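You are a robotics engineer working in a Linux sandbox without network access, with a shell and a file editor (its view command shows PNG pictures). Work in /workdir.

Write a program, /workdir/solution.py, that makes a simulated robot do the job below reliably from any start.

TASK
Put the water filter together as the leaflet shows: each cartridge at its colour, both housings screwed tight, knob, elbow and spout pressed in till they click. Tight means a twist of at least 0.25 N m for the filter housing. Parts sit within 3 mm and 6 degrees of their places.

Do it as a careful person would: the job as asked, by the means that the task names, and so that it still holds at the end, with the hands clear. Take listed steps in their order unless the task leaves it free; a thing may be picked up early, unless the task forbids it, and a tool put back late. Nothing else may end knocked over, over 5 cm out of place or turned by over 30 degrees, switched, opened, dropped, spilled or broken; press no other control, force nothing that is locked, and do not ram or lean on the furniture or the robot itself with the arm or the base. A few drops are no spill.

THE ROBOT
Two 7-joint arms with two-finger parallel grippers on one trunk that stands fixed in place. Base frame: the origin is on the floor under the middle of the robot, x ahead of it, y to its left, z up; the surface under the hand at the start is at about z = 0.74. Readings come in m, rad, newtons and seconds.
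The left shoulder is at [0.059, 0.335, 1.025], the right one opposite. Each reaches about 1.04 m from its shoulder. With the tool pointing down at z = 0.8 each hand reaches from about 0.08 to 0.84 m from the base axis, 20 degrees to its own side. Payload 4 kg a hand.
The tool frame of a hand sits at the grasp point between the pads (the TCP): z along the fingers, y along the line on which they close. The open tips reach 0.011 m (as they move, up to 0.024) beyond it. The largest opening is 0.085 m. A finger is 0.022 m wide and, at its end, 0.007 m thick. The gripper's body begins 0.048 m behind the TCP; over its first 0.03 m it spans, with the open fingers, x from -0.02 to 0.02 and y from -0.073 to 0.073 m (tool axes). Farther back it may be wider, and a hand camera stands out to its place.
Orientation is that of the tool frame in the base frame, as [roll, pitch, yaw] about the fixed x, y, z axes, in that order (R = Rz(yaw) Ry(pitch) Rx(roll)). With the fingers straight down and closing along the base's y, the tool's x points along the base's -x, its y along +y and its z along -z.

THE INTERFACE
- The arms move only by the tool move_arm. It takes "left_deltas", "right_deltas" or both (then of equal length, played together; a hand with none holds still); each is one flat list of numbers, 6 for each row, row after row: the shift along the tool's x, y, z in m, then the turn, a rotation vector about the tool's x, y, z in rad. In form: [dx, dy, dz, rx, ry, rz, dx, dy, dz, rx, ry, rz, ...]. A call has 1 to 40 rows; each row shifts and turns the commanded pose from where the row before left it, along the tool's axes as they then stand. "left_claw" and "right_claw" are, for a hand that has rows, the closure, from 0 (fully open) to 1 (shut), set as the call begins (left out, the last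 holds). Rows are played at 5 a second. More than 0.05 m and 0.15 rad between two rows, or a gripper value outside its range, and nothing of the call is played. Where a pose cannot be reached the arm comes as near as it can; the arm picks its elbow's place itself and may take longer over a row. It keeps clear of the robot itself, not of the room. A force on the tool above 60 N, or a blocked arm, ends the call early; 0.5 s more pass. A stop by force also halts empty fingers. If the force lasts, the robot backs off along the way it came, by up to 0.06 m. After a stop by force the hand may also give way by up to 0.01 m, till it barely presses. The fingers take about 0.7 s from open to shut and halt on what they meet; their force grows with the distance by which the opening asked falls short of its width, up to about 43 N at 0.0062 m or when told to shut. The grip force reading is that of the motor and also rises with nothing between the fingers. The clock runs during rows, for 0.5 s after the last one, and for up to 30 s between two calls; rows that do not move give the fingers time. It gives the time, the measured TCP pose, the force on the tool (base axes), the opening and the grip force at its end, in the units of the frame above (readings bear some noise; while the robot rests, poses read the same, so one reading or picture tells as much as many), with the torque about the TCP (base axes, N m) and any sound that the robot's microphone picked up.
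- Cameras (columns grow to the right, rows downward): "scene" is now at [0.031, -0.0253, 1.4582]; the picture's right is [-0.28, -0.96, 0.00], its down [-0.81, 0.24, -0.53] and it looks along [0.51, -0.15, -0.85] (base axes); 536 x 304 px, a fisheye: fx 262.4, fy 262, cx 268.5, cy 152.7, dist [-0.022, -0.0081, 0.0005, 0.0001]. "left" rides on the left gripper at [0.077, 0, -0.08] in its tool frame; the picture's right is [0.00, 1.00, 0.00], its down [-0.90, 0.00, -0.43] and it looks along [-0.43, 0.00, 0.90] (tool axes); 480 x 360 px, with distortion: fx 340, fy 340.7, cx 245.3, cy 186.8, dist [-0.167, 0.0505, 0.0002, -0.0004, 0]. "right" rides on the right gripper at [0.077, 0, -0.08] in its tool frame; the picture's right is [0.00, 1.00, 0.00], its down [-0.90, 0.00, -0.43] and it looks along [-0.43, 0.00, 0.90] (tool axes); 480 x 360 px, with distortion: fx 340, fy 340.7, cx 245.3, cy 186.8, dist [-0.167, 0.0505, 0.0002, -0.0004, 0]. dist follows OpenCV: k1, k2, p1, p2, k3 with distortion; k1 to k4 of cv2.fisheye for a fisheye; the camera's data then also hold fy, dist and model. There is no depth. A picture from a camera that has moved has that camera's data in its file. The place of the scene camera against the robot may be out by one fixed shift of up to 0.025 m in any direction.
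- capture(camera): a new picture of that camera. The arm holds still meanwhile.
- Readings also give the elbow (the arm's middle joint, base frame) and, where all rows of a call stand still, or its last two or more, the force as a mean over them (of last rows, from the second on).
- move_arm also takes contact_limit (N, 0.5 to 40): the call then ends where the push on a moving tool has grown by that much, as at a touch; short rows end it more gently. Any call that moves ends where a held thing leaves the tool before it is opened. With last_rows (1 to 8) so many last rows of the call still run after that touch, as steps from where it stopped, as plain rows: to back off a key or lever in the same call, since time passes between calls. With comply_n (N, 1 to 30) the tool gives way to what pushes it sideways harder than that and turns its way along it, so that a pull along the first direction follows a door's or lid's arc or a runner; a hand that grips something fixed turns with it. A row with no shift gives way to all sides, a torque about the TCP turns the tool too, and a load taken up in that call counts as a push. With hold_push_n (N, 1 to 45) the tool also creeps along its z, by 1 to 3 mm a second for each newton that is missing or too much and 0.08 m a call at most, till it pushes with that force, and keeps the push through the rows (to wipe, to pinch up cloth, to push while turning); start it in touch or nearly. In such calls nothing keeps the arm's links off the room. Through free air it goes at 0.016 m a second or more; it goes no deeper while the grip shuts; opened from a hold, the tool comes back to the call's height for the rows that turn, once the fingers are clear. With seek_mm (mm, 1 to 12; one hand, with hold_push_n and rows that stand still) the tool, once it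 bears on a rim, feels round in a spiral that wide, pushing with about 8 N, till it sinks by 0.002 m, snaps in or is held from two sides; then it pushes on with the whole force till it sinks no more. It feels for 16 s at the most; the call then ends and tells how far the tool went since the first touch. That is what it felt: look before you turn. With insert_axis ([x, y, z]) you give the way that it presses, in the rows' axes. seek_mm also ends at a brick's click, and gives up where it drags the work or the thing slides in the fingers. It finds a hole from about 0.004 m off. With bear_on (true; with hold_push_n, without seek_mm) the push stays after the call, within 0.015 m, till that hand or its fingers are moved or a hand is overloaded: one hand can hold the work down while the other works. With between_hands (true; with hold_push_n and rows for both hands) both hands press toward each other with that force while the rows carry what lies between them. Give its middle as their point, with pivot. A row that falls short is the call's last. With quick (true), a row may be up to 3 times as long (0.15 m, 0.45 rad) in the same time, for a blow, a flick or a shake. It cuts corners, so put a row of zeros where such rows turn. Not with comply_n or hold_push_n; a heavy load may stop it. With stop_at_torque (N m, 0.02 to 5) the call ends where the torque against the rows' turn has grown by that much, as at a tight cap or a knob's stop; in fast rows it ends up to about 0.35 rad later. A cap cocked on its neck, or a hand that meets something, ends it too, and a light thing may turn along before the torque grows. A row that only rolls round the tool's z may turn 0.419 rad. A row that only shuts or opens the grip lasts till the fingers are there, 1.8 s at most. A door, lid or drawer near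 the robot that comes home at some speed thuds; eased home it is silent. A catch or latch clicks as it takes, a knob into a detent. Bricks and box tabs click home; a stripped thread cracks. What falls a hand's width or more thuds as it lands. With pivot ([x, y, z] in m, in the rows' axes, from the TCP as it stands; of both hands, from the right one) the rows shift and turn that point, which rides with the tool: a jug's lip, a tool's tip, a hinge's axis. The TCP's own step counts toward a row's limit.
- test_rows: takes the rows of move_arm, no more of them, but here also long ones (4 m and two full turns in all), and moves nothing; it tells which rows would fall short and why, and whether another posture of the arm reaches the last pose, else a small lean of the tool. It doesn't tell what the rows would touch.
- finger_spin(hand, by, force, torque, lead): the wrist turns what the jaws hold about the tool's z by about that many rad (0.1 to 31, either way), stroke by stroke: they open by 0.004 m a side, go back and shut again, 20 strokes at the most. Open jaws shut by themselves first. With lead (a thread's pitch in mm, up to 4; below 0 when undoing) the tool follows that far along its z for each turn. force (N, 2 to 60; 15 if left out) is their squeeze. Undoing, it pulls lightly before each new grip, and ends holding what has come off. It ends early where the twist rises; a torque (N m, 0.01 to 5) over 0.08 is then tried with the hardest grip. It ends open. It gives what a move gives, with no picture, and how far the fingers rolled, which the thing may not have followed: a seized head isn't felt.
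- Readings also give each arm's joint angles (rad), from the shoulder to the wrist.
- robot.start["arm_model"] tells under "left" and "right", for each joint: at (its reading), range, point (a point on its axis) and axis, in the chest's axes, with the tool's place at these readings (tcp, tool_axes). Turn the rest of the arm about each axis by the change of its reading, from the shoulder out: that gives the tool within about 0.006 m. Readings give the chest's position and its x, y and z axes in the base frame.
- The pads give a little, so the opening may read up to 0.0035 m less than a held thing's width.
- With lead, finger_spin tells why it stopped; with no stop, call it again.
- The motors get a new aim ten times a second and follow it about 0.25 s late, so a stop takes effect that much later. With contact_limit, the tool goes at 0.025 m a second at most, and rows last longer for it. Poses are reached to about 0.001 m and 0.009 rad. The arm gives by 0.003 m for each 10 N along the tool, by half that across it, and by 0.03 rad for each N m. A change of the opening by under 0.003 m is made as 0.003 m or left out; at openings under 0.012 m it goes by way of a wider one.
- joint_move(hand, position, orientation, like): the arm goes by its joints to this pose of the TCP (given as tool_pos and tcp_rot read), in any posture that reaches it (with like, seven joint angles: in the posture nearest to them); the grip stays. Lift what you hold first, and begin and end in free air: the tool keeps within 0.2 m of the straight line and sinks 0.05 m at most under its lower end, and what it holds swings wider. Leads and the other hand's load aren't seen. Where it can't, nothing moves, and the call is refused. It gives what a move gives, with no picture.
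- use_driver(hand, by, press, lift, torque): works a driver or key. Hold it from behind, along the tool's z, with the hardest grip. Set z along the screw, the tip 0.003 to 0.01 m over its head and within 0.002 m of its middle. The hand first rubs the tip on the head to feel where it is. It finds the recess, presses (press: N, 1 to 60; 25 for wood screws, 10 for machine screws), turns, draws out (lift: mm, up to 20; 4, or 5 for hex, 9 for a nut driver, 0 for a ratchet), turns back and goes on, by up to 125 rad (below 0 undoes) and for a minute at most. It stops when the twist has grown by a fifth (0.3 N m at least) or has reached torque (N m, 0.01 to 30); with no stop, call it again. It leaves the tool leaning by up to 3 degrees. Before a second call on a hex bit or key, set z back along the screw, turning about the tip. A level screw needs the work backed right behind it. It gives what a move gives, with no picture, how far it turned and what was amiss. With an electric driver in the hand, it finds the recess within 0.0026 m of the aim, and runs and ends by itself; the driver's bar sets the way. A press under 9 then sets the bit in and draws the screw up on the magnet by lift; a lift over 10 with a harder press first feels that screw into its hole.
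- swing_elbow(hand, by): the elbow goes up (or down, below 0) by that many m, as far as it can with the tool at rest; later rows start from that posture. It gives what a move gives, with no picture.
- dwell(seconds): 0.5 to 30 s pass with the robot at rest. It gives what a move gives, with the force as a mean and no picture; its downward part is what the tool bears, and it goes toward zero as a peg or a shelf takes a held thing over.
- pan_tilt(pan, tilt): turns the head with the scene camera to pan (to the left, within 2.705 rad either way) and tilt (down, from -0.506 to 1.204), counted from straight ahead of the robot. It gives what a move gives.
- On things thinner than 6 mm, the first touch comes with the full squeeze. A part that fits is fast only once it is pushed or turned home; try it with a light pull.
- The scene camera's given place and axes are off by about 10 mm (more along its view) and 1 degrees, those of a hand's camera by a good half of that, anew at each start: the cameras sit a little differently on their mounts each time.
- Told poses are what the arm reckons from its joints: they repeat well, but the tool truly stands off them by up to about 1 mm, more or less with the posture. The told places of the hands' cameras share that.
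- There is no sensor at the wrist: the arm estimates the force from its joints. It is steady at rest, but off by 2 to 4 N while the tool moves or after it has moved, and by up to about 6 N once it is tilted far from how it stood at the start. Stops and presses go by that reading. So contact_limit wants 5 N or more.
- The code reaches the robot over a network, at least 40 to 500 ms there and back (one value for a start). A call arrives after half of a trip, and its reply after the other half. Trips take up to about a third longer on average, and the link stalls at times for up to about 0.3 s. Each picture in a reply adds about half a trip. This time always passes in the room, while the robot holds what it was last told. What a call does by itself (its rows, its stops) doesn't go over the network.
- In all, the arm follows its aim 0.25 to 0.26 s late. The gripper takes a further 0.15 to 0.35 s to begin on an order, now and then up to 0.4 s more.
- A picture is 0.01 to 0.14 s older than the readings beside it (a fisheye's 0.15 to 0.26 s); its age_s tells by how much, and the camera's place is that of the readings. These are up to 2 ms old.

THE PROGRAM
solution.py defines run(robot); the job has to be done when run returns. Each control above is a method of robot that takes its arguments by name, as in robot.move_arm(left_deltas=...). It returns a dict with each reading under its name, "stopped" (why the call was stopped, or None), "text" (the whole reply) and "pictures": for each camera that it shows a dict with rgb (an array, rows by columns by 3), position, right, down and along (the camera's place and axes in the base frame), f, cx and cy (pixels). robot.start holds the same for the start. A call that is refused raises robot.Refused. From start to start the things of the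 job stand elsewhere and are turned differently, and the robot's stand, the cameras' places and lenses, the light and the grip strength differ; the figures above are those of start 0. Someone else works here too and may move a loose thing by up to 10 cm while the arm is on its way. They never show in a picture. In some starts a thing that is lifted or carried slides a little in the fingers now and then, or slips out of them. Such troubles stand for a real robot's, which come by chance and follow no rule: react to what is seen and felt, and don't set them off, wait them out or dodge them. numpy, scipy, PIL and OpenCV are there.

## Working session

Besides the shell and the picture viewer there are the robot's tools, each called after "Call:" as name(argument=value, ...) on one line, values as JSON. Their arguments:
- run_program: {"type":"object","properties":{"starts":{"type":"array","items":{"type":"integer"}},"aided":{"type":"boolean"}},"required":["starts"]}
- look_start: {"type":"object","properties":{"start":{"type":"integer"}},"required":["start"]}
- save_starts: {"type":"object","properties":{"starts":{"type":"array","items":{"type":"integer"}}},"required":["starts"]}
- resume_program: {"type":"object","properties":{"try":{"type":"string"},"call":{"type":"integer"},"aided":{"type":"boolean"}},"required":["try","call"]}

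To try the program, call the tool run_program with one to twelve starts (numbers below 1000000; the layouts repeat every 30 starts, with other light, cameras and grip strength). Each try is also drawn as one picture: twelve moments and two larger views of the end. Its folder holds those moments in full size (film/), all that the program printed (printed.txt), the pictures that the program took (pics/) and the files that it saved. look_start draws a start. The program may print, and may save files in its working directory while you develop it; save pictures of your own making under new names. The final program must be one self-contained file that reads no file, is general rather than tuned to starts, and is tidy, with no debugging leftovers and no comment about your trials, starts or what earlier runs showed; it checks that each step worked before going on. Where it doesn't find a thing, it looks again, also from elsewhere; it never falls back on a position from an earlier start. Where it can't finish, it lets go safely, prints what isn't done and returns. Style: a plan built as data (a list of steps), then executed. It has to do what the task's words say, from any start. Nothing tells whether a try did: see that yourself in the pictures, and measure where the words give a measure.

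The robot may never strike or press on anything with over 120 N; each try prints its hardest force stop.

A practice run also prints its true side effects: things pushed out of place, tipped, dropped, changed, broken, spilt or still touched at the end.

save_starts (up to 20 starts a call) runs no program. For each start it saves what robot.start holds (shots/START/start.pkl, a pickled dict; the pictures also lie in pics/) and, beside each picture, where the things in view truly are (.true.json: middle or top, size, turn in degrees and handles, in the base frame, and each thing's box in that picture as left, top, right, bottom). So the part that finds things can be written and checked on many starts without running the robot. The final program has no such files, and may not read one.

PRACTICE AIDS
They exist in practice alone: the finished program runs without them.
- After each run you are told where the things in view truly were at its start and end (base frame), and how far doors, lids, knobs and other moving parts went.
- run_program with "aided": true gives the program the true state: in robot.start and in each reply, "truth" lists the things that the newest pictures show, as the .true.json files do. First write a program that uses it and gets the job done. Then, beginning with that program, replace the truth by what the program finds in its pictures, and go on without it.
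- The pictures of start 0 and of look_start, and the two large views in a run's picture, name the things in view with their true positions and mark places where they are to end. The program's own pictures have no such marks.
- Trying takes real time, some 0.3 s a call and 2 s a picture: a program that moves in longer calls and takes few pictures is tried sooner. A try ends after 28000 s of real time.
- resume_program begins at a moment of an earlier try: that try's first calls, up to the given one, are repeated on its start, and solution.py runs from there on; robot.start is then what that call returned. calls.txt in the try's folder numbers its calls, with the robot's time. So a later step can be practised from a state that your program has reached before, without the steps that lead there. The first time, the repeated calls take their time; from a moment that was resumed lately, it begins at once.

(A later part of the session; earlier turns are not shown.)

Call:
run_program(starts=[0,3,20,8], aided=true)

```text
start 0: the program ran to its end; ended at 132 s after 50 calls; force stops 0; side effects: none; picture: runs/010_start0/film.png
truly, at the start (base frame, m): sealing ring middle [0.551, 0.265, 0.761], turned -90.0 degrees; pleated cartridge middle [0.636, 0.18, 0.798], turned -90.0 degrees; centring ring middle [0.715, 0.182, 0.756], turned -145.0 degrees; sealing ring middle [0.551, 0.18, 0.761], turned -90.0 degrees; resin cartridge middle [0.7, 0.266, 0.798], turned 177.0 degrees; centring ring middle [0.47, 0.261, 0.744], turned 160.0 degrees; filter housing middle [0.765, -0.171, 0.777], turned 170.0 degrees; filter housing middle [0.736, -0.255, 0.777], turned -123.0 degrees; swan neck spout middle [0.626, -0.2, 0.817], turned -90.0 degrees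; inlet elbow middle [0.571, -0.169, 0.76], turned 39.0 degrees; valve knob middle [0.489, -0.262, 0.756], turned -42.0 degrees; filter base middle [0.661, 0.01, 0.784], turned -90.0 degrees; filter parts board middle [0.641, 0.01, 0.754], turned -90.0 degrees
truly, at the end (base frame, m): sealing ring middle [0.551, 0.265, 0.761], turned -90.0 degrees; pleated cartridge middle [0.636, 0.18, 0.798], turned -90.0 degrees; centring ring middle [0.715, 0.182, 0.756], turned -145.0 degrees; sealing ring middle [0.551, 0.18, 0.761], turned -90.0 degrees; resin cartridge middle [0.7, 0.266, 0.798], turned 177.0 degrees; centring ring middle [0.47, 0.261, 0.744], turned 160.0 degrees; filter housing middle [0.765, -0.171, 0.777], turned 170.0 degrees; filter housing middle [0.736, -0.255, 0.777], turned -123.0 degrees; swan neck spout middle [0.626, -0.2, 0.817], turned -90.0 degrees; inlet elbow middle [0.571, -0.169, 0.76], turned 39.0 degrees; valve knob middle [0.489, -0.262, 0.756], turned -42.0 degrees; filter base middle [0.661, 0.01, 0.784], turned -90.0 degrees; filter parts board middle [0.641, 0.01, 0.754], turned -90.0 degrees

start 3: the program ran to its end; ended at 121 s after 51 calls; force stops 0; side effects: none; picture: runs/010_start3/film.png
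truly, at the start (base frame, m): sealing ring middle [0.749, -0.315, 0.761], turned 90.0 degrees; pleated cartridge middle [0.64, -0.257, 0.798], turned 2.0 degrees; centring ring middle [0.533, -0.264, 0.756], turned -25.0 degrees; sealing ring middle [0.749, -0.23, 0.761], turned 90.0 degrees; resin cartridge middle [0.68, -0.397, 0.781], turned 165.0 degrees; centring ring middle [0.867, -0.191, 0.744], turned 99.0 degrees; filter housing middle [0.574, 0.115, 0.808], turned 90.0 degrees; filter housing middle [0.574, 0.2, 0.808], turned 90.0 degrees; swan neck spout middle [0.674, 0.15, 0.817], turned 90.0 degrees; inlet elbow middle [0.791, 0.16, 0.755], turned 82.0 degrees; valve knob middle [0.763, 0.221, 0.762], turned -154.0 degrees; teal t-shirt middle [0.543, -0.529, 0.776], its own corners (two of the hem, then the upper outer ends) [[0.539, -0.45, 0.745], [0.547, -0.522, 0.745], [0.444, -0.578, 0.745], [0.62, -0.474, 0.745]], the middle of its top edge [0.519, -0.613, 0.749], 21% lying open; ironing tray middle [0.534, -0.526, 0.755], turned 180.0 degrees; water filter leaflet middle [0.394, -0.06, 0.873], turned 90.0 degrees; filter base middle [0.639, -0.06, 0.784], turned 90.0 degrees; filter parts board middle [0.659, -0.06, 0.754], turned 90.0 degrees
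truly, at the end (base frame, m): sealing ring middle [0.749, -0.315, 0.761], turned 90.0 degrees; pleated cartridge middle [0.64, -0.257, 0.798], turned 2.0 degrees; centring ring middle [0.533, -0.264, 0.756], turned -25.0 degrees; sealing ring middle [0.749, -0.23, 0.761], turned 90.0 degrees; resin cartridge middle [0.68, -0.397, 0.781], turned 165.0 degrees; centring ring middle [0.867, -0.191, 0.744], turned 99.0 degrees; filter housing middle [0.574, 0.115, 0.808], turned 90.0 degrees; filter housing middle [0.574, 0.2, 0.808], turned 90.0 degrees; swan neck spout middle [0.674, 0.15, 0.817], turned 90.0 degrees; inlet elbow middle [0.791, 0.16, 0.755], turned 82.0 degrees; valve knob middle [0.763, 0.221, 0.762], turned -154.0 degrees; water filter leaflet middle [0.394, -0.06, 0.873], turned 90.0 degrees; filter base middle [0.639, -0.06, 0.784], turned 90.0 degrees; filter parts board middle [0.659, -0.06, 0.754], turned 90.0 degrees

start 20: the program ran to its end; ended at 102 s after 44 calls; force stops 0; side effects: none; picture: runs/010_start20/film.png
truly, at the start (base frame, m): sealing ring middle [0.749, -0.365, 0.761], turned 90.0 degrees; pleated cartridge middle [0.664, -0.28, 0.798], turned 90.0 degrees; centring ring middle [0.659, -0.413, 0.755], turned -84.0 degrees; sealing ring middle [0.749, -0.28, 0.761], turned 90.0 degrees; resin cartridge middle [0.656, -0.333, 0.798], turned 65.0 degrees; centring ring middle [0.545, -0.069, 0.756], turned 11.0 degrees; filter housing middle [0.574, 0.065, 0.808], turned 90.0 degrees; filter housing middle [0.548, 0.149, 0.777], turned -15.0 degrees; swan neck spout middle [0.674, 0.1, 0.817], turned 90.0 degrees; inlet elbow middle [0.728, 0.11, 0.76], turned -48.0 degrees; valve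 knob middle [0.778, 0.168, 0.762], turned 119.0 degrees; water filter leaflet middle [0.39, -0.133, 0.873], turned 89.0 degrees; teal t-shirt middle [0.543, -0.578, 0.776], its own corners (two of the hem, then the upper outer ends) [[0.539, -0.499, 0.745], [0.547, -0.571, 0.745], [0.445, -0.627, 0.745], [0.62, -0.523, 0.745]], the middle of its top edge [0.52, -0.662, 0.749], 21% lying open; filter base middle [0.639, -0.11, 0.784], turned 90.0 degrees; ironing tray middle [0.534, -0.575, 0.755], turned 180.0 degrees
truly, at the end (base frame, m): sealing ring middle [0.749, -0.365, 0.761], turned 90.0 degrees; pleated cartridge middle [0.664, -0.28, 0.798], turned 90.0 degrees; centring ring middle [0.659, -0.413, 0.755], turned -84.0 degrees; sealing ring middle [0.749, -0.28, 0.761], turned 90.0 degrees; resin cartridge middle [0.656, -0.333, 0.798], turned 65.0 degrees; centring ring middle [0.545, -0.069, 0.756], turned 11.0 degrees; filter housing middle [0.574, 0.065, 0.808], turned 90.0 degrees; filter housing middle [0.548, 0.149, 0.777], turned -15.0 degrees; swan neck spout middle [0.674, 0.1, 0.817], turned 90.0 degrees; inlet elbow middle [0.728, 0.11, 0.76], turned -48.0 degrees; valve knob middle [0.778, 0.168, 0.762], turned 119.0 degrees; teal t-shirt middle [0.543, -0.578, 0.776], its own corners (two of the hem, then the upper outer ends) [[0.539, -0.499, 0.745], [0.547, -0.571, 0.745], [0.445, -0.627, 0.745], [0.62, -0.523, 0.745]], the middle of its top edge [0.52, -0.662, 0.749], 21% lying open; ironing tray middle [0.534, -0.575, 0.755], turned 180.0 degrees; water filter leaflet middle [0.39, -0.133, 0.873], turned 89.0 degrees

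start 8: the program ran to its end; ended at 112 s after 45 calls; force stops 0; side effects: none; picture: runs/010_start8/film.png
truly, at the start (base frame, m): sealing ring middle [0.601, 0.215, 0.761], turned -90.0 degrees; pleated cartridge middle [0.731, 0.137, 0.798], turned -70.0 degrees; centring ring middle [0.8, 0.237, 0.756], turned -53.0 degrees; sealing ring middle [0.601, 0.13, 0.761], turned -90.0 degrees; resin cartridge middle [0.686, 0.215, 0.798], turned -90.0 degrees; centring ring middle [0.486, -0.109, 0.744], turned 101.0 degrees; filter housing middle [0.75, -0.216, 0.777], turned -114.0 degrees; filter housing middle [0.867, -0.327, 0.772], turned -88.0 degrees; swan neck spout middle [0.676, -0.25, 0.817], turned -90.0 degrees; inlet elbow middle [0.636, -0.226, 0.76], turned -71.0 degrees; valve knob middle [0.575, -0.265, 0.762], turned -1.0 degrees
truly, at the end (base frame, m): sealing ring middle [0.601, 0.215, 0.761], turned -90.0 degrees; pleated cartridge middle [0.731, 0.137, 0.798], turned -70.0 degrees; centring ring middle [0.8, 0.237, 0.756], turned -53.0 degrees; sealing ring middle [0.601, 0.13, 0.761], turned -90.0 degrees; resin cartridge middle [0.686, 0.215, 0.798], turned -90.0 degrees; centring ring middle [0.486, -0.109, 0.744], turned 101.0 degrees; filter housing middle [0.75, -0.216, 0.777], turned -114.0 degrees; filter housing middle [0.867, -0.327, 0.772], turned -88.0 degrees; swan neck spout middle [0.676, -0.25, 0.817], turned -90.0 degrees; inlet elbow middle [0.636, -0.226, 0.76], turned -71.0 degrees; valve knob middle [0.575, -0.265, 0.762], turned -1.0 degrees
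```

```bash
cd /workdir; for s in 0 3 20 8; do echo == $s; grep -c . runs/010_start$s/log.txt; grep -E "REFUSED|NO POSE" runs/010_start$s/log.txt; done; cat runs/010_start20/log.txt | cut -c1-170 | head -50; ls runs/010_start3/pics | head -50
```

```text
== 0
68
== 3
69
== 20
60
== 8
61
move_arm  0.9 None None 0
view [0.68 0.05 0.75] [0.48 0.18 1.17] 0.030842552013503083 [0. 0. 0.]
route 1 0.01
joint_move left 4.9 None [-0.527, 0.525, -0.836, 1.372, -0.168, 1.213, 2.372] [-0.53  0.52 -0.84  1.38 -0.17  1.21  2.38]
view [0.74 0.28 0.75] [0.6  0.18 1.15] 0.033491463307388364 [0. 0. 0.]
route 1 0.01
joint_move left 8.5 None [-0.255, 0.632, -0.675, 1.065, 0.257, 1.34, 1.669] [-0.26  0.64 -0.68  1.06  0.26  1.35  1.66]
view [0.52 0.3  0.75] [0.52 0.44 1.17] 0.03880334275566349 [0. 0. 0.]
route 2 0.03
joint_move left 12.3 None [-1.122, 0.588, -0.75, 1.353, -0.286, 1.525, 1.646] [-1.12  0.59 -0.76  1.35 -0.28  1.53  1.63]
joint_move left 13.6 None [-1.094, 0.63, -0.75, 1.377, -0.323, 1.431, 1.637] [-1.09  0.63 -0.74  1.38 -0.33  1.43  1.65]
view [ 0.68 -0.05  0.75] [ 0.48 -0.18  1.17] 0.11166313465334349 [0. 0. 0.]
route 1 0.02
joint_move right 18.7 None [0.791, -0.072, 0.257, 1.487, 0.246, 1.442, 2.391] [ 0.8  -0.07  0.26  1.49  0.25  1.44  2.39]
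joint_move right 23.0 None [-0.532, 0.522, -0.843, 1.379, -0.166, 1.206, 2.374] [-0.53  0.52 -0.84  1.38 -0.17  1.21  2.38]
view [ 0.74 -0.28  0.75] [ 0.6  -0.18  1.15] 0.03358589718342478 [0. 0. 0.]
route 1 0.01
joint_move right 26.6 None [-0.236, 0.632, -0.646, 1.056, 0.241, 1.346, 1.674] [-0.25  0.63 -0.68  1.06  0.26  1.34  1.66]
view [ 0.52 -0.3   0.75] [ 0.52 -0.44  1.17] 0.039514431187264276 [0. 0. 0.]
route 2 0.02
joint_move right 29.1 None [-0.564, 0.59, -0.712, 1.154, 0.024, 1.281, 1.649] [-0.57  0.59 -0.73  1.15  0.03  1.28  1.64]
joint_move right 31.5 None [-1.093, 0.625, -0.745, 1.379, -0.332, 1.429, 1.646] [-1.09  0.63 -0.74  1.38 -0.33  1.43  1.65]
view [0.77 0.12 0.75] [0.67 0.2  1.07] 0.03166081187735011 [0. 0. 0.]
route 1 0.01
joint_move left 34.9 None [-0.424, 0.845, -0.599, 1.239, -0.323, 0.935, 1.894] [-0.42  0.85 -0.6   1.24 -0.32  0.94  1.9 ]
view [0.56 0.12 0.75] [0.6  0.02 1.07] 0.06217481268961702 [0. 0. 0.]
route 1 0.01
joint_move left 40.6 None [0.082, 0.675, -0.628, 1.234, 0.337, 1.234, 0.492] [ 0.06  0.69 -0.67  1.23  0.37  1.25  0.47]
view [ 0.64 -0.08  0.79] [ 0.64 -0.19  1.01] 0.36020687836247844 [0.   0.   0.04]
route 1 0.01
joint_move left 44.0 None [0.686, 1.016, -0.473, 0.59, 0.693, 1.468, -0.106] [ 0.68  1.02 -0.51  0.6   0.72  1.47 -0.12]
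view [ 0.64 -0.08  0.79] [ 0.56 -0.03  1.01] 0.2892826748346785 [0.   0.   0.04]
route 2 0.04
joint_move left 48.1 None [0.314, 0.871, -0.552, 0.513, 0.913, 1.206, 0.754] [ 0.31  0.87 -0.57  0.51  0.93  1.21  0.74]
joint_move left 52.9 None [0.117, 0.878, -0.567, 1.028, -0.021, 1.138, 2.0] [ 0.11  0.88 -0.57  1.03 -0.02  1.14  2.  ]
view [ 0.64 -0.08  0.79] [0.67 0.04 1.  ] 0.338163250246969 [0.   0.   0.04]
route 1 0.01
joint_move left 64.1 None [0.192, 0.73, -0.611, 1.304, 0.476, 0.834, -1.299] [ 0.17  0.74 -0.65  1.31  0.51  0.84 -1.33]
view [0.6  0.3  0.75] [0.38 0.5  1.2 ] 0.06508693939598231 [0. 0. 0.]
route 1 0.01
joint_move left 67.5 None [-0.396, 0.106, -0.044, 1.482, -0.098, 1.433, -1.923] [-0.35  0.11  0.    1.48 -0.1   1.44 -1.92]
view [ 0.77 -0.34  0.75] [ 0.67 -0.42  1.07] 0.021475707606924292 [0. 0. 0.]
route 1 0.01
joint_move right 70.4 None [-0.806, 0.885, -0.618, 1.232, -0.38, 1.012, 1.866] [-0.79  0.87 -0.59  1.23 -0.41  1.02  1.88]
view [ 0.56 -0.34  0.75] [ 0.6  -0.24  1.07] 0.04536766374297537 [0. 0. 0.]
route 1 0.01
joint_move right 74.9 None [-0.442, 0.602, -0.738, 1.408, 0.318, 1.197, 0.873] [-0.45  0.61 -0.76  1.4   0.33  1.2   0.86]
view [ 0.64 -0.14  0.79] [ 0.64 -0.03  1.01] 0.1720005408642796 [0. 0. 0.]
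route 1 0.01
joint_move right 78.1 None [0.164, 0.906, -0.553, 0.916, 0.449, 1.426, 0.965] [ 0.16  0.9  -0.55  0.92  0.45  1.42  0.97]
000_left.json
000_left.png
000_right.json
000_right.png
000_scene.json
000_scene.png
001_left.json
001_left.png
003_right.json
003_right.png
005_left.json
005_left.png
008_left.json
008_left.png
011_left.json
011_left.png
014_right.json
014_right.png
019_right.json
019_right.png
023_right.json
023_right.png
025_left.json
025_left.png
028_left.json
028_left.png
030_left.json
030_left.png
033_left.json
033_left.png
036_left.json
036_left.png
038_left.json
038_left.png
041_right.json
041_right.png
043_right.json
043_right.png
046_right.json
046_right.png
050_right.json
050_right.png
053_right.json
053_right.png
056_right.json
056_right.png
061_right.json
061_right.png
064_right.json
064_right.png
```

Call:
run_program(starts=[1,2,4,5,6,7,9,10,11,12,13,14], aided=true)

```text
start 1: the program ran to its end; ended at 99 s after 43 calls; force stops 0; side effects: none; picture: runs/011_start1/film.png
truly, at the start (base frame, m): sealing ring middle [0.749, -0.315, 0.761], turned 90.0 degrees; pleated cartridge middle [0.685, -0.251, 0.798], turned -35.0 degrees; centring ring middle [0.552, -0.106, 0.756], turned 78.0 degrees; sealing ring middle [0.749, -0.23, 0.761], turned 90.0 degrees; resin cartridge middle [0.59, -0.397, 0.783], turned 164.0 degrees; centring ring middle [0.824, -0.286, 0.744], turned 0.0 degrees; filter housing middle [0.574, 0.115, 0.808], turned 90.0 degrees; filter housing middle [0.503, 0.222, 0.773], turned -144.0 degrees; swan neck spout middle [0.674, 0.15, 0.817], turned 90.0 degrees; inlet elbow middle [0.809, 0.136, 0.754], turned -162.0 degrees; water filter leaflet middle [0.394, -0.06,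 0.873], turned 90.0 degrees; teal t-shirt middle [0.543, -0.529, 0.776], its own corners (two of the hem, then the upper outer ends) [[0.539, -0.449, 0.745], [0.547, -0.522, 0.745], [0.445, -0.578, 0.745], [0.62, -0.474, 0.745]], the middle of its top edge [0.52, -0.613, 0.749], 21% lying open; ironing tray middle [0.534, -0.525, 0.755], turned 180.0 degrees; filter base middle [0.639, -0.06, 0.784], turned 90.0 degrees; filter parts board middle [0.659, -0.06, 0.754], turned 90.0 degrees
truly, at the end (base frame, m): sealing ring middle [0.749, -0.315, 0.761], turned 90.0 degrees; pleated cartridge middle [0.685, -0.251, 0.798], turned -35.0 degrees; centring ring middle [0.552, -0.106, 0.756], turned 78.0 degrees; sealing ring middle [0.749, -0.23, 0.761], turned 90.0 degrees; resin cartridge middle [0.59, -0.397, 0.783], turned 164.0 degrees; centring ring middle [0.824, -0.286, 0.744], turned 0.0 degrees; filter housing middle [0.574, 0.115, 0.808], turned 90.0 degrees; filter housing middle [0.503, 0.222, 0.773], turned -144.0 degrees; swan neck spout middle [0.674, 0.15, 0.817], turned 90.0 degrees; inlet elbow middle [0.809, 0.136, 0.754], turned -162.0 degrees; valve knob middle [0.754, 0.158, 0.762], turned 69.0 degrees; teal t-shirt middle [0.543, -0.529, 0.776], its own corners (two of the hem, then the upper outer ends) [[0.539, -0.449, 0.745], [0.547, -0.522, 0.745], [0.445, -0.578, 0.745], [0.62, -0.474, 0.745]], the middle of its top edge [0.52, -0.613, 0.749], 21% lying open; ironing tray middle [0.534, -0.525, 0.755], turned 180.0 degrees

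start 2: the program ran to its end; ended at 80 s after 42 calls; force stops 0; side effects: none; picture: runs/011_start2/film.png
truly, at the start (base frame, m): sealing ring middle [0.749, -0.365, 0.761], turned 90.0 degrees; pleated cartridge middle [0.621, -0.343, 0.798], turned 93.0 degrees; centring ring middle [0.537, -0.355, 0.756], turned 57.0 degrees; sealing ring middle [0.749, -0.28, 0.761], turned 90.0 degrees; resin cartridge middle [0.662, -0.406, 0.798], turned 94.0 degrees; centring ring middle [0.751, -0.21, 0.756], turned -22.0 degrees; filter housing middle [0.603, 0.078, 0.777], turned -157.0 degrees; filter housing middle [0.51, 0.156, 0.775], turned 112.0 degrees; swan neck spout middle [0.674, 0.1, 0.817], turned 90.0 degrees; inlet elbow middle [0.801, 0.063, 0.757], turned 119.0 degrees; valve knob middle [0.776, 0.148, 0.762], turned 3.0 degrees; water filter leaflet middle [0.394, -0.11, 0.873], turned 90.0 degrees; filter base middle [0.639, -0.11, 0.784], turned 90.0 degrees; teal t-shirt middle [0.543, -0.578, 0.776], its own corners (two of the hem, then the upper outer ends) [[0.539, -0.499, 0.745], [0.547, -0.571, 0.745], [0.445, -0.627, 0.745], [0.62, -0.523, 0.745]], the middle of its top edge [0.52, -0.662, 0.749], 21% lying open; filter parts board middle [0.659, -0.11, 0.754], turned 90.0 degrees; ironing tray middle [0.534, -0.575, 0.755], turned 180.0 degrees
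truly, at the end (base frame, m): sealing ring middle [0.749, -0.365, 0.761], turned 90.0 degrees; pleated cartridge middle [0.621, -0.343, 0.798], turned 93.0 degrees; centring ring middle [0.537, -0.355, 0.756], turned 57.0 degrees; sealing ring middle [0.749, -0.28, 0.761], turned 90.0 degrees; resin cartridge middle [0.662, -0.406, 0.798], turned 94.0 degrees; centring ring middle [0.751, -0.21, 0.756], turned -22.0 degrees; filter housing middle [0.603, 0.078, 0.777], turned -157.0 degrees; filter housing middle [0.51, 0.156, 0.775], turned 112.0 degrees; swan neck spout middle [0.674, 0.1, 0.817], turned 90.0 degrees; inlet elbow middle [0.801, 0.063, 0.757], turned 119.0 degrees; valve knob middle [0.776, 0.148, 0.762], turned 3.0 degrees; teal t-shirt middle [0.543, -0.578, 0.776], its own corners (two of the hem, then the upper outer ends) [[0.539, -0.499, 0.745], [0.547, -0.571, 0.745], [0.445, -0.627, 0.745], [0.62, -0.523, 0.745]], the middle of its top edge [0.52, -0.662, 0.749], 21% lying open; ironing tray middle [0.534, -0.575, 0.755], turned 180.0 degrees; water filter leaflet middle [0.394, -0.11, 0.873], turned 90.0 degrees

start 4: the program ran to its end; ended at 100 s after 43 calls; force stops 0; side effects: none; picture: runs/011_start4/film.png
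truly, at the start (base frame, m): sealing ring middle [0.749, -0.315, 0.761], turned 90.0 degrees; pleated cartridge middle [0.646, -0.228, 0.798], turned -177.0 degrees; centring ring middle [0.502, -0.336, 0.75], turned 90.0 degrees; sealing ring middle [0.749, -0.23, 0.761], turned 90.0 degrees; resin cartridge middle [0.641, -0.302, 0.798], turned 92.0 degrees; centring ring middle [0.537, -0.161, 0.756], turned 19.0 degrees; filter housing middle [0.596, 0.128, 0.777], turned 85.0 degrees; filter housing middle [0.562, 0.226, 0.776], turned 43.0 degrees; swan neck spout middle [0.674, 0.15, 0.817], turned 90.0 degrees; inlet elbow middle [0.754, 0.122, 0.776], turned 90.0 degrees; valve knob middle [0.823, 0.157, 0.75], turned 97.0 degrees; water filter leaflet middle [0.383, -0.051, 0.873], turned 90.0 degrees; teal t-shirt middle [0.543, -0.528, 0.776], its own corners (two of the hem, then the upper outer ends) [[0.539, -0.449, 0.745], [0.547, -0.521, 0.745], [0.445, -0.577, 0.745], [0.62, -0.473, 0.745]], the middle of its top edge [0.52, -0.612, 0.749], 21% lying open; filter base middle [0.639, -0.06, 0.784], turned 90.0 degrees; ironing tray middle [0.534, -0.525, 0.755], turned 180.0 degrees
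truly, at the end (base frame, m): sealing ring middle [0.749, -0.315, 0.761], turned 90.0 degrees; pleated cartridge middle [0.646, -0.228, 0.798], turned -177.0 degrees; centring ring middle [0.502, -0.336, 0.75], turned 90.0 degrees; sealing ring middle [0.749, -0.23, 0.761], turned 90.0 degrees; resin cartridge middle [0.641, -0.302, 0.798], turned 92.0 degrees; centring ring middle [0.537, -0.161, 0.756], turned 19.0 degrees; filter housing middle [0.596, 0.128, 0.777], turned 85.0 degrees; filter housing middle [0.562, 0.226, 0.776], turned 43.0 degrees; swan neck spout middle [0.674, 0.15, 0.817], turned 90.0 degrees; inlet elbow middle [0.754, 0.122, 0.776], turned 90.0 degrees; valve knob middle [0.823, 0.157, 0.75], turned 97.0 degrees; teal t-shirt middle [0.543, -0.528, 0.776], its own corners (two of the hem, then the upper outer ends) [[0.539, -0.449, 0.745], [0.547, -0.521, 0.745], [0.445, -0.577, 0.745], [0.62, -0.473, 0.745]], the middle of its top edge [0.52, -0.612, 0.749], 21% lying open; ironing tray middle [0.534, -0.525, 0.755], turned 180.0 degrees

start 5: the program ran to its end; ended at 78 s after 43 calls; force stops 0; side effects: none; picture: runs/011_start5/film.png
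truly, at the start (base frame, m): sealing ring middle [0.749, -0.315, 0.761], turned 90.0 degrees; pleated cartridge middle [0.619, -0.257, 0.798], turned 99.0 degrees; centring ring middle [0.535, -0.292, 0.756], turned -166.0 degrees; sealing ring middle [0.749, -0.23, 0.761], turned 90.0 degrees; resin cartridge middle [0.641, -0.318, 0.798], turned 162.0 degrees; centring ring middle [0.742, -0.027, 0.756], turned -60.0 degrees; filter housing middle [0.574, 0.115, 0.808], turned 90.0 degrees; filter housing middle [0.486, 0.229, 0.772], turned 45.0 degrees; swan neck spout middle [0.674, 0.15, 0.817], turned 90.0 degrees; inlet elbow middle [0.717, 0.12, 0.76], turned -120.0 degrees; valve knob middle [0.775, 0.205, 0.762], turned -31.0 degrees; water filter leaflet middle [0.396, -0.067, 0.873], turned 89.0 degrees; filter base middle [0.639, -0.06, 0.784], turned 90.0 degrees; teal t-shirt middle [0.543, -0.528, 0.776], its own corners (two of the hem, then the upper outer ends) [[0.539, -0.449, 0.745], [0.547, -0.521, 0.745], [0.445, -0.577, 0.745], [0.62, -0.473, 0.745]], the middle of its top edge [0.52, -0.612, 0.749], 21% lying open; filter parts board middle [0.659, -0.06, 0.754], turned 90.0 degrees; ironing tray middle [0.534, -0.525, 0.755], turned 180.0 degrees
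truly, at the end (base frame, m): sealing ring middle [0.749, -0.315, 0.761], turned 90.0 degrees; pleated cartridge middle [0.619, -0.257, 0.798], turned 99.0 degrees; centring ring middle [0.535, -0.292, 0.756], turned -166.0 degrees; sealing ring middle [0.749, -0.23, 0.761], turned 90.0 degrees; resin cartridge middle [0.641, -0.318, 0.798], turned 162.0 degrees; centring ring middle [0.742, -0.027, 0.756], turned -60.0 degrees; filter housing middle [0.574, 0.115, 0.808], turned 90.0 degrees; filter housing middle [0.486, 0.229, 0.772], turned 45.0 degrees; swan neck spout middle [0.674, 0.15, 0.817], turned 90.0 degrees; inlet elbow middle [0.717, 0.12, 0.76], turned -120.0 degrees; valve knob middle [0.775, 0.205, 0.762], turned -31.0 degrees; teal t-shirt middle [0.543, -0.528, 0.776], its own corners (two of the hem, then the upper outer ends) [[0.539, -0.449, 0.745], [0.547, -0.521, 0.745], [0.445, -0.577, 0.745], [0.62, -0.473, 0.745]], the middle of its top edge [0.52, -0.612, 0.749], 21% lying open; ironing tray middle [0.534, -0.525, 0.755], turned 180.0 degrees

start 6: the program ran to its end; ended at 114 s after 43 calls; force stops 0; side effects: none; picture: runs/011_start6/film.png
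truly, at the start (base frame, m): sealing ring middle [0.749, -0.165, 0.761], turned 90.0 degrees; pleated cartridge middle [0.664, -0.08, 0.798], turned 90.0 degrees; centring ring middle [0.499, -0.217, 0.744], turned 23.0 degrees; sealing ring middle [0.749, -0.08, 0.761], turned 90.0 degrees; resin cartridge middle [0.689, -0.133, 0.798], turned 80.0 degrees; centring ring middle [0.844, -0.195, 0.744], turned -134.0 degrees; filter housing middle [0.574, 0.265, 0.808], turned 90.0 degrees; filter housing middle [0.539, 0.346, 0.777], turned 172.0 degrees; swan neck spout middle [0.674, 0.3, 0.817], turned 90.0 degrees; inlet elbow middle [0.721, 0.258, 0.76], turned -1.0 degrees; valve knob middle [0.823, 0.365, 0.75], turned 1.0 degrees; water filter leaflet middle [0.389, 0.073, 0.873], turned 90.0 degrees; teal t-shirt middle [0.543, -0.378, 0.776], its own corners (two of the hem, then the upper outer ends) [[0.539, -0.299, 0.745], [0.547, -0.371, 0.745], [0.445, -0.427, 0.745], [0.62, -0.323, 0.745]], the middle of its top edge [0.52, -0.462, 0.749], 21% lying open; filter base middle [0.639, 0.09, 0.784], turned 90.0 degrees; ironing tray middle [0.534, -0.375, 0.755], turned 180.0 degrees; filter parts board middle [0.659, 0.09, 0.754], turned 90.0 degrees
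truly, at the end (base frame, m): sealing ring middle [0.749, -0.165, 0.761], turned 90.0 degrees; pleated cartridge middle [0.664, -0.08, 0.798], turned 90.0 degrees; centring ring middle [0.499, -0.217, 0.744], turned 23.0 degrees; sealing ring middle [0.749, -0.08, 0.761], turned 90.0 degrees; resin cartridge middle [0.689, -0.133, 0.798], turned 80.0 degrees; centring ring middle [0.844, -0.195, 0.744], turned -134.0 degrees; filter housing middle [0.574, 0.265, 0.808], turned 90.0 degrees; filter housing middle [0.539, 0.346, 0.777], turned 172.0 degrees; swan neck spout middle [0.674, 0.3, 0.817], turned 90.0 degrees; inlet elbow middle [0.721, 0.258, 0.76], turned -1.0 degrees; valve knob middle [0.823, 0.365, 0.75], turned 1.0 degrees; teal t-shirt middle [0.543, -0.378, 0.776], its own corners (two of the hem, then the upper outer ends) [[0.539, -0.299, 0.745], [0.547, -0.371, 0.745], [0.445, -0.427, 0.745], [0.62, -0.323, 0.745]], the middle of its top edge [0.52, -0.462, 0.749], 21% lying open; ironing tray middle [0.534, -0.375, 0.755], turned 180.0 degrees

start 7: the program ran to its end; ended at 99 s after 46 calls; force stops 0; side effects: none; picture: runs/011_start7/film.png
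truly, at the start (base frame, m): sealing ring middle [0.749, -0.215, 0.761], turned 90.0 degrees; pleated cartridge middle [0.673, -0.177, 0.798], turned 119.0 degrees; centring ring middle [0.835, -0.168, 0.744], turned 26.0 degrees; sealing ring middle [0.749, -0.13, 0.761], turned 90.0 degrees; resin cartridge middle [0.647, -0.251, 0.798], turned -87.0 degrees; centring ring middle [0.751, 0.008, 0.756], turned -50.0 degrees; filter housing middle [0.605, 0.214, 0.777], turned 60.0 degrees; filter housing middle [0.405, 0.304, 0.766], turned 19.0 degrees; swan neck spout middle [0.674, 0.25, 0.817], turned 90.0 degrees; inlet elbow middle [0.77, 0.221, 0.76], turned 9.0 degrees; valve knob middle [0.784, 0.303, 0.762], turned -91.0 degrees; water filter leaflet middle [0.398, 0.036, 0.873], turned 91.0 degrees; teal t-shirt middle [0.543, -0.428, 0.776], its own corners (two of the hem, then the upper outer ends) [[0.539, -0.349, 0.745], [0.547, -0.421, 0.745], [0.445, -0.477, 0.745], [0.62, -0.373, 0.745]], the middle of its top edge [0.52, -0.512, 0.749], 21% lying open; filter base middle [0.639, 0.04, 0.784], turned 90.0 degrees; ironing tray middle [0.534, -0.425, 0.755], turned 180.0 degrees; filter parts board middle [0.659, 0.04, 0.754], turned 90.0 degrees
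truly, at the end (base frame, m): sealing ring middle [0.749, -0.215, 0.761], turned 90.0 degrees; pleated cartridge middle [0.673, -0.177, 0.798], turned 119.0 degrees; centring ring middle [0.835, -0.168, 0.744], turned 26.0 degrees; sealing ring middle [0.749, -0.13, 0.761], turned 90.0 degrees; resin cartridge middle [0.647, -0.251, 0.798], turned -87.0 degrees; centring ring middle [0.751, 0.008, 0.756], turned -50.0 degrees; filter housing middle [0.605, 0.214, 0.777], turned 60.0 degrees; filter housing middle [0.405, 0.304, 0.766], turned 19.0 degrees; swan neck spout middle [0.674, 0.25, 0.817], turned 90.0 degrees; inlet elbow middle [0.77, 0.221, 0.76], turned 9.0 degrees; valve knob middle [0.784, 0.303, 0.762], turned -91.0 degrees; teal t-shirt middle [0.543, -0.428, 0.776], its own corners (two of the hem, then the upper outer ends) [[0.539, -0.349, 0.745], [0.547, -0.421, 0.745], [0.445, -0.477, 0.745], [0.62, -0.373, 0.745]], the middle of its top edge [0.52, -0.512, 0.749], 21% lying open; ironing tray middle [0.534, -0.425, 0.755], turned 180.0 degrees

start 9: the program ran to its end; ended at 79 s after 41 calls; force stops 0; side effects: none; picture: runs/011_start9/film.png
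truly, at the start (base frame, m): sealing ring middle [0.749, -0.265, 0.761], turned 90.0 degrees; pleated cartridge middle [0.673, -0.208, 0.798], turned 121.0 degrees; centring ring middle [0.498, -0.307, 0.744], turned -129.0 degrees; sealing ring middle [0.749, -0.18, 0.761], turned 90.0 degrees; resin cartridge middle [0.637, -0.271, 0.798], turned 69.0 degrees; centring ring middle [0.77, -0.078, 0.756], turned 143.0 degrees; filter housing middle [0.565, 0.165, 0.777], turned -97.0 degrees; filter housing middle [0.583, 0.284, 0.777], turned 83.0 degrees; swan neck spout middle [0.674, 0.2, 0.817], turned 90.0 degrees; inlet elbow middle [0.725, 0.21, 0.76], turned 155.0 degrees; valve knob middle [0.776, 0.277, 0.762], turned -62.0 degrees; water filter leaflet middle [0.38, -0.018, 0.873], turned 90.0 degrees; filter base middle [0.639, -0.01, 0.784], turned 90.0 degrees; filter parts board middle [0.659, -0.01, 0.754], turned 90.0 degrees; teal t-shirt middle [0.543, -0.478, 0.776], its own corners (two of the hem, then the upper outer ends) [[0.539, -0.399, 0.745], [0.547, -0.471, 0.745], [0.445, -0.527, 0.745], [0.62, -0.423, 0.745]], the middle of its top edge [0.52, -0.562, 0.749], 21% lying open; ironing tray middle [0.534, -0.475, 0.755], turned 180.0 degrees
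truly, at the end (base frame, m): sealing ring middle [0.749, -0.265, 0.761], turned 90.0 degrees; pleated cartridge middle [0.673, -0.208, 0.798], turned 121.0 degrees; centring ring middle [0.498, -0.307, 0.744], turned -129.0 degrees; sealing ring middle [0.749, -0.18, 0.761], turned 90.0 degrees; resin cartridge middle [0.637, -0.271, 0.798], turned 69.0 degrees; centring ring middle [0.77, -0.078, 0.756], turned 143.0 degrees; filter housing middle [0.565, 0.165, 0.777], turned -97.0 degrees; filter housing middle [0.583, 0.284, 0.777], turned 83.0 degrees; swan neck spout middle [0.674, 0.2, 0.817], turned 90.0 degrees; inlet elbow middle [0.725, 0.21, 0.76], turned 155.0 degrees; valve knob middle [0.776, 0.277, 0.762], turned -62.0 degrees; teal t-shirt middle [0.543, -0.478, 0.776], its own corners (two of the hem, then the upper outer ends) [[0.539, -0.399, 0.745], [0.547, -0.471, 0.745], [0.445, -0.527, 0.745], [0.62, -0.423, 0.745]], the middle of its top edge [0.52, -0.562, 0.749], 21% lying open; ironing tray middle [0.534, -0.475, 0.755], turned 180.0 degrees

start 10: the program ran to its end; ended at 76 s after 42 calls; force stops 0; side effects: none; picture: runs/011_start10/film.png
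truly, at the start (base frame, m): sealing ring middle [0.749, -0.315, 0.761], turned 90.0 degrees; pleated cartridge middle [0.614, -0.288, 0.798], turned -1.0 degrees; centring ring middle [0.548, -0.334, 0.756], turned 84.0 degrees; sealing ring middle [0.749, -0.23, 0.761], turned 90.0 degrees; resin cartridge middle [0.643, -0.358, 0.798], turned 16.0 degrees; centring ring middle [0.476, -0.319, 0.744], turned 91.0 degrees; filter housing middle [0.574, 0.115, 0.808], turned 90.0 degrees; filter housing middle [0.542, 0.227, 0.776], turned -164.0 degrees; swan neck spout middle [0.674, 0.15, 0.817], turned 90.0 degrees; inlet elbow middle [0.722, 0.134, 0.76], turned -180.0 degrees; valve knob middle [0.73, 0.182, 0.762], turned 52.0 degrees; water filter leaflet middle [0.401, -0.062, 0.873], turned 90.0 degrees; filter base middle [0.639, -0.06, 0.784], turned 90.0 degrees; filter parts board middle [0.659, -0.06, 0.754], turned 90.0 degrees; teal t-shirt middle [0.543, -0.528, 0.776], its own corners (two of the hem, then the upper outer ends) [[0.539, -0.449, 0.745], [0.547, -0.521, 0.745], [0.445, -0.577, 0.745], [0.62, -0.473, 0.745]], the middle of its top edge [0.52, -0.612, 0.749], 21% lying open; ironing tray middle [0.534, -0.525, 0.755], turned 180.0 degrees
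truly, at the end (base frame, m): sealing ring middle [0.749, -0.315, 0.761], turned 90.0 degrees; pleated cartridge middle [0.614, -0.288, 0.798], turned -1.0 degrees; centring ring middle [0.548, -0.334, 0.756], turned 84.0 degrees; sealing ring middle [0.749, -0.23, 0.761], turned 90.0 degrees; resin cartridge middle [0.643, -0.358, 0.798], turned 16.0 degrees; centring ring middle [0.476, -0.319, 0.744], turned 91.0 degrees; filter housing middle [0.574, 0.115, 0.808], turned 90.0 degrees; filter housing middle [0.542, 0.227, 0.776], turned -164.0 degrees; swan neck spout middle [0.674, 0.15, 0.817], turned 90.0 degrees; inlet elbow middle [0.722, 0.134, 0.76], turned -180.0 degrees; valve knob middle [0.73, 0.182, 0.762], turned 52.0 degrees; teal t-shirt middle [0.543, -0.528, 0.776], its own corners (two of the hem, then the upper outer ends) [[0.539, -0.449, 0.745], [0.547, -0.521, 0.745], [0.445, -0.577, 0.745], [0.62, -0.473, 0.745]], the middle of its top edge [0.52, -0.612, 0.749], 21% lying open; ironing tray middle [0.534, -0.525, 0.755], turned 180.0 degrees

start 11: the program ran to its end; ended at 85 s after 41 calls; force stops 0; side effects: none; picture: runs/011_start11/film.png
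truly, at the start (base frame, m): sealing ring middle [0.749, -0.265, 0.761], turned 90.0 degrees; pleated cartridge middle [0.687, -0.227, 0.798], turned 34.0 degrees; centring ring middle [0.798, -0.095, 0.756], turned 38.0 degrees; sealing ring middle [0.749, -0.18, 0.761], turned 90.0 degrees; resin cartridge middle [0.589, -0.253, 0.798], turned 128.0 degrees; centring ring middle [0.526, -0.284, 0.756], turned -170.0 degrees; filter housing middle [0.574, 0.165, 0.808], turned 90.0 degrees; filter housing middle [0.462, 0.265, 0.766], turned -8.0 degrees; swan neck spout middle [0.674, 0.2, 0.817], turned 90.0 degrees; inlet elbow middle [0.756, 0.15, 0.76], turned -82.0 degrees; valve knob middle [0.785, 0.216, 0.762], turned -31.0 degrees; water filter leaflet middle [0.386, -0.013, 0.873], turned 90.0 degrees; filter base middle [0.639, -0.01, 0.784], turned 90.0 degrees; filter parts board middle [0.659, -0.01, 0.754], turned 90.0 degrees
truly, at the end (base frame, m): sealing ring middle [0.749, -0.265, 0.761], turned 90.0 degrees; pleated cartridge middle [0.687, -0.227, 0.798], turned 34.0 degrees; centring ring middle [0.798, -0.095, 0.756], turned 38.0 degrees; sealing ring middle [0.749, -0.18, 0.761], turned 90.0 degrees; resin cartridge middle [0.589, -0.253, 0.798], turned 128.0 degrees; centring ring middle [0.526, -0.284, 0.756], turned -170.0 degrees; filter housing middle [0.574, 0.165, 0.808], turned 90.0 degrees; filter housing middle [0.462, 0.265, 0.766], turned -8.0 degrees; swan neck spout middle [0.674, 0.2, 0.817], turned 90.0 degrees; inlet elbow middle [0.756, 0.15, 0.76], turned -82.0 degrees; valve knob middle [0.785, 0.216, 0.762], turned -31.0 degrees; teal t-shirt middle [0.543, -0.478, 0.776], its own corners (two of the hem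, then the upper outer ends) [[0.539, -0.399, 0.745], [0.547, -0.471, 0.745], [0.445, -0.527, 0.745], [0.62, -0.423, 0.745]], the middle of its top edge [0.52, -0.562, 0.749], 21% lying open; ironing tray middle [0.534, -0.475, 0.755], turned 180.0 degrees

start 12: the program ran to its end; ended at 79 s after 43 calls; force stops 0; side effects: none; picture: runs/011_start12/film.png
truly, at the start (base frame, m): sealing ring middle [0.749, -0.165, 0.761], turned 90.0 degrees; pleated cartridge middle [0.643, -0.131, 0.798], turned 44.0 degrees; centring ring middle [0.539, -0.209, 0.756], turned 111.0 degrees; sealing ring middle [0.749, -0.08, 0.761], turned 90.0 degrees; resin cartridge middle [0.607, -0.246, 0.781], turned 11.0 degrees; centring ring middle [0.766, 0.074, 0.756], turned -73.0 degrees; filter housing middle [0.592, 0.268, 0.777], turned -85.0 degrees; filter housing middle [0.526, 0.345, 0.777], turned -3.0 degrees; swan neck spout middle [0.674, 0.3, 0.817], turned 90.0 degrees; inlet elbow middle [0.807, 0.306, 0.752], turned -43.0 degrees; valve knob middle [0.739, 0.33, 0.762], turned 59.0 degrees; water filter leaflet middle [0.38, 0.093, 0.873], turned 90.0 degrees; filter base middle [0.639, 0.09, 0.784], turned 90.0 degrees; filter parts board middle [0.659, 0.09, 0.754], turned 90.0 degrees; teal t-shirt middle [0.543, -0.379, 0.776], its own corners (two of the hem, then the upper outer ends) [[0.539, -0.299, 0.745], [0.547, -0.372, 0.745], [0.445, -0.428, 0.745], [0.62, -0.324, 0.745]], the middle of its top edge [0.52, -0.463, 0.749], 21% lying open
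truly, at the end (base frame, m): sealing ring middle [0.749, -0.165, 0.761], turned 90.0 degrees; pleated cartridge middle [0.643, -0.131, 0.798], turned 44.0 degrees; centring ring middle [0.539, -0.209, 0.756], turned 111.0 degrees; sealing ring middle [0.749, -0.08, 0.761], turned 90.0 degrees; resin cartridge middle [0.607, -0.246, 0.781], turned 11.0 degrees; centring ring middle [0.766, 0.074, 0.756], turned -73.0 degrees; filter housing middle [0.592, 0.268, 0.777], turned -85.0 degrees; filter housing middle [0.526, 0.345, 0.777], turned -3.0 degrees; swan neck spout middle [0.674, 0.3, 0.817], turned 90.0 degrees; inlet elbow middle [0.807, 0.306, 0.752], turned -43.0 degrees; valve knob middle [0.739, 0.33, 0.762], turned 59.0 degrees; teal t-shirt middle [0.543, -0.379, 0.776], its own corners (two of the hem, then the upper outer ends) [[0.539, -0.299, 0.745], [0.547, -0.372, 0.745], [0.445, -0.428, 0.745], [0.62, -0.324, 0.745]], the middle of its top edge [0.52, -0.463, 0.749], 21% lying open; ironing tray middle [0.534, -0.375, 0.755], turned 180.0 degrees

start 13: the program ran to its end; ended at 86 s after 43 calls; force stops 0; side effects: none; picture: runs/011_start13/film.png
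truly, at the start (base frame, m): sealing ring middle [0.749, -0.315, 0.761], turned 90.0 degrees; pleated cartridge middle [0.674, -0.249, 0.798], turned -151.0 degrees; centring ring middle [0.822, -0.392, 0.744], turned 103.0 degrees; sealing ring middle [0.749, -0.23, 0.761], turned 90.0 degrees; resin cartridge middle [0.616, -0.303, 0.798], turned -72.0 degrees; centring ring middle [0.557, -0.298, 0.756], turned -77.0 degrees; filter housing middle [0.574, 0.115, 0.808], turned 90.0 degrees; filter housing middle [0.532, 0.19, 0.776], turned 55.0 degrees; swan neck spout middle [0.674, 0.15, 0.817], turned 90.0 degrees; inlet elbow middle [0.825, 0.115, 0.748], turned 127.0 degrees; valve knob middle [0.723, 0.214, 0.762], turned 58.0 degrees; water filter leaflet middle [0.394, -0.06, 0.873], turned 90.0 degrees; teal t-shirt middle [0.543, -0.528, 0.776], its own corners (two of the hem, then the upper outer ends) [[0.539, -0.449, 0.745], [0.547, -0.521, 0.745], [0.445, -0.577, 0.745], [0.62, -0.473, 0.745]], the middle of its top edge [0.52, -0.612, 0.749], 21% lying open; ironing tray middle [0.534, -0.525, 0.755], turned 180.0 degrees; filter base middle [0.639, -0.06, 0.784], turned 90.0 degrees; filter parts board middle [0.659, -0.06, 0.754], turned 90.0 degrees
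truly, at the end (base frame, m): sealing ring middle [0.749, -0.315, 0.761], turned 90.0 degrees; pleated cartridge middle [0.674, -0.249, 0.798], turned -151.0 degrees; centring ring middle [0.822, -0.392, 0.744], turned 103.0 degrees; sealing ring middle [0.749, -0.23, 0.761], turned 90.0 degrees; resin cartridge middle [0.616, -0.303, 0.798], turned -72.0 degrees; centring ring middle [0.557, -0.298, 0.756], turned -77.0 degrees; filter housing middle [0.574, 0.115, 0.808], turned 90.0 degrees; filter housing middle [0.532, 0.19, 0.776], turned 55.0 degrees; swan neck spout middle [0.674, 0.15, 0.817], turned 90.0 degrees; inlet elbow middle [0.825, 0.115, 0.748], turned 127.0 degrees; valve knob middle [0.723, 0.214, 0.762], turned 58.0 degrees; teal t-shirt middle [0.543, -0.528, 0.776], its own corners (two of the hem, then the upper outer ends) [[0.539, -0.449, 0.745], [0.547, -0.521, 0.745], [0.445, -0.577, 0.745], [0.62, -0.473, 0.745]], the middle of its top edge [0.52, -0.612, 0.749], 21% lying open; ironing tray middle [0.534, -0.525, 0.755], turned 180.0 degrees

start 14: the program ran to its end; ended at 94 s after 42 calls; force stops 0; side effects: none; picture: runs/011_start14/film.png
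truly, at the start (base frame, m): sealing ring middle [0.749, -0.265, 0.761], turned 90.0 degrees; pleated cartridge middle [0.65, -0.208, 0.798], turned -65.0 degrees; centring ring middle [0.562, -0.301, 0.756], turned -174.0 degrees; sealing ring middle [0.749, -0.18, 0.761], turned 90.0 degrees; resin cartridge middle [0.639, -0.301, 0.798], turned -35.0 degrees; centring ring middle [0.801, 0.05, 0.755], turned 44.0 degrees; filter housing middle [0.568, 0.175, 0.777], turned 149.0 degrees; filter housing middle [0.545, 0.28, 0.776], turned 161.0 degrees; swan neck spout middle [0.674, 0.2, 0.817], turned 90.0 degrees; inlet elbow middle [0.754, 0.172, 0.776], turned 90.0 degrees; valve knob middle [0.718, 0.242, 0.762], turned 12.0 degrees; teal t-shirt middle [0.543, -0.478, 0.776], its own corners (two of the hem, then the upper outer ends) [[0.539, -0.399, 0.745], [0.547, -0.471, 0.745], [0.445, -0.527, 0.745], [0.62, -0.423, 0.745]], the middle of its top edge [0.52, -0.562, 0.749], 21% lying open; water filter leaflet middle [0.395, -0.014, 0.873], turned 90.0 degrees; ironing tray middle [0.534, -0.475, 0.755], turned 180.0 degrees; filter base middle [0.639, -0.01, 0.784], turned 90.0 degrees; filter parts board middle [0.659, -0.01, 0.754], turned 90.0 degrees
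truly, at the end (base frame, m): sealing ring middle [0.749, -0.265, 0.761], turned 90.0 degrees; pleated cartridge middle [0.65, -0.208, 0.798], turned -65.0 degrees; centring ring middle [0.562, -0.301, 0.756], turned -174.0 degrees; sealing ring middle [0.749, -0.18, 0.761], turned 90.0 degrees; resin cartridge middle [0.639, -0.301, 0.798], turned -35.0 degrees; centring ring middle [0.801, 0.05, 0.755], turned 44.0 degrees; filter housing middle [0.568, 0.175, 0.777], turned 149.0 degrees; filter housing middle [0.545, 0.28, 0.776], turned 161.0 degrees; swan neck spout middle [0.674, 0.2, 0.817], turned 90.0 degrees; inlet elbow middle [0.754, 0.172, 0.776], turned 90.0 degrees; valve knob middle [0.718, 0.242, 0.762], turned 12.0 degrees; teal t-shirt middle [0.543, -0.478, 0.776], its own corners (two of the hem, then the upper outer ends) [[0.539, -0.399, 0.745], [0.547, -0.471, 0.745], [0.445, -0.527, 0.745], [0.62, -0.423, 0.745]], the middle of its top edge [0.52, -0.562, 0.749], 21% lying open; ironing tray middle [0.534, -0.475, 0.755], turned 180.0 degrees
```

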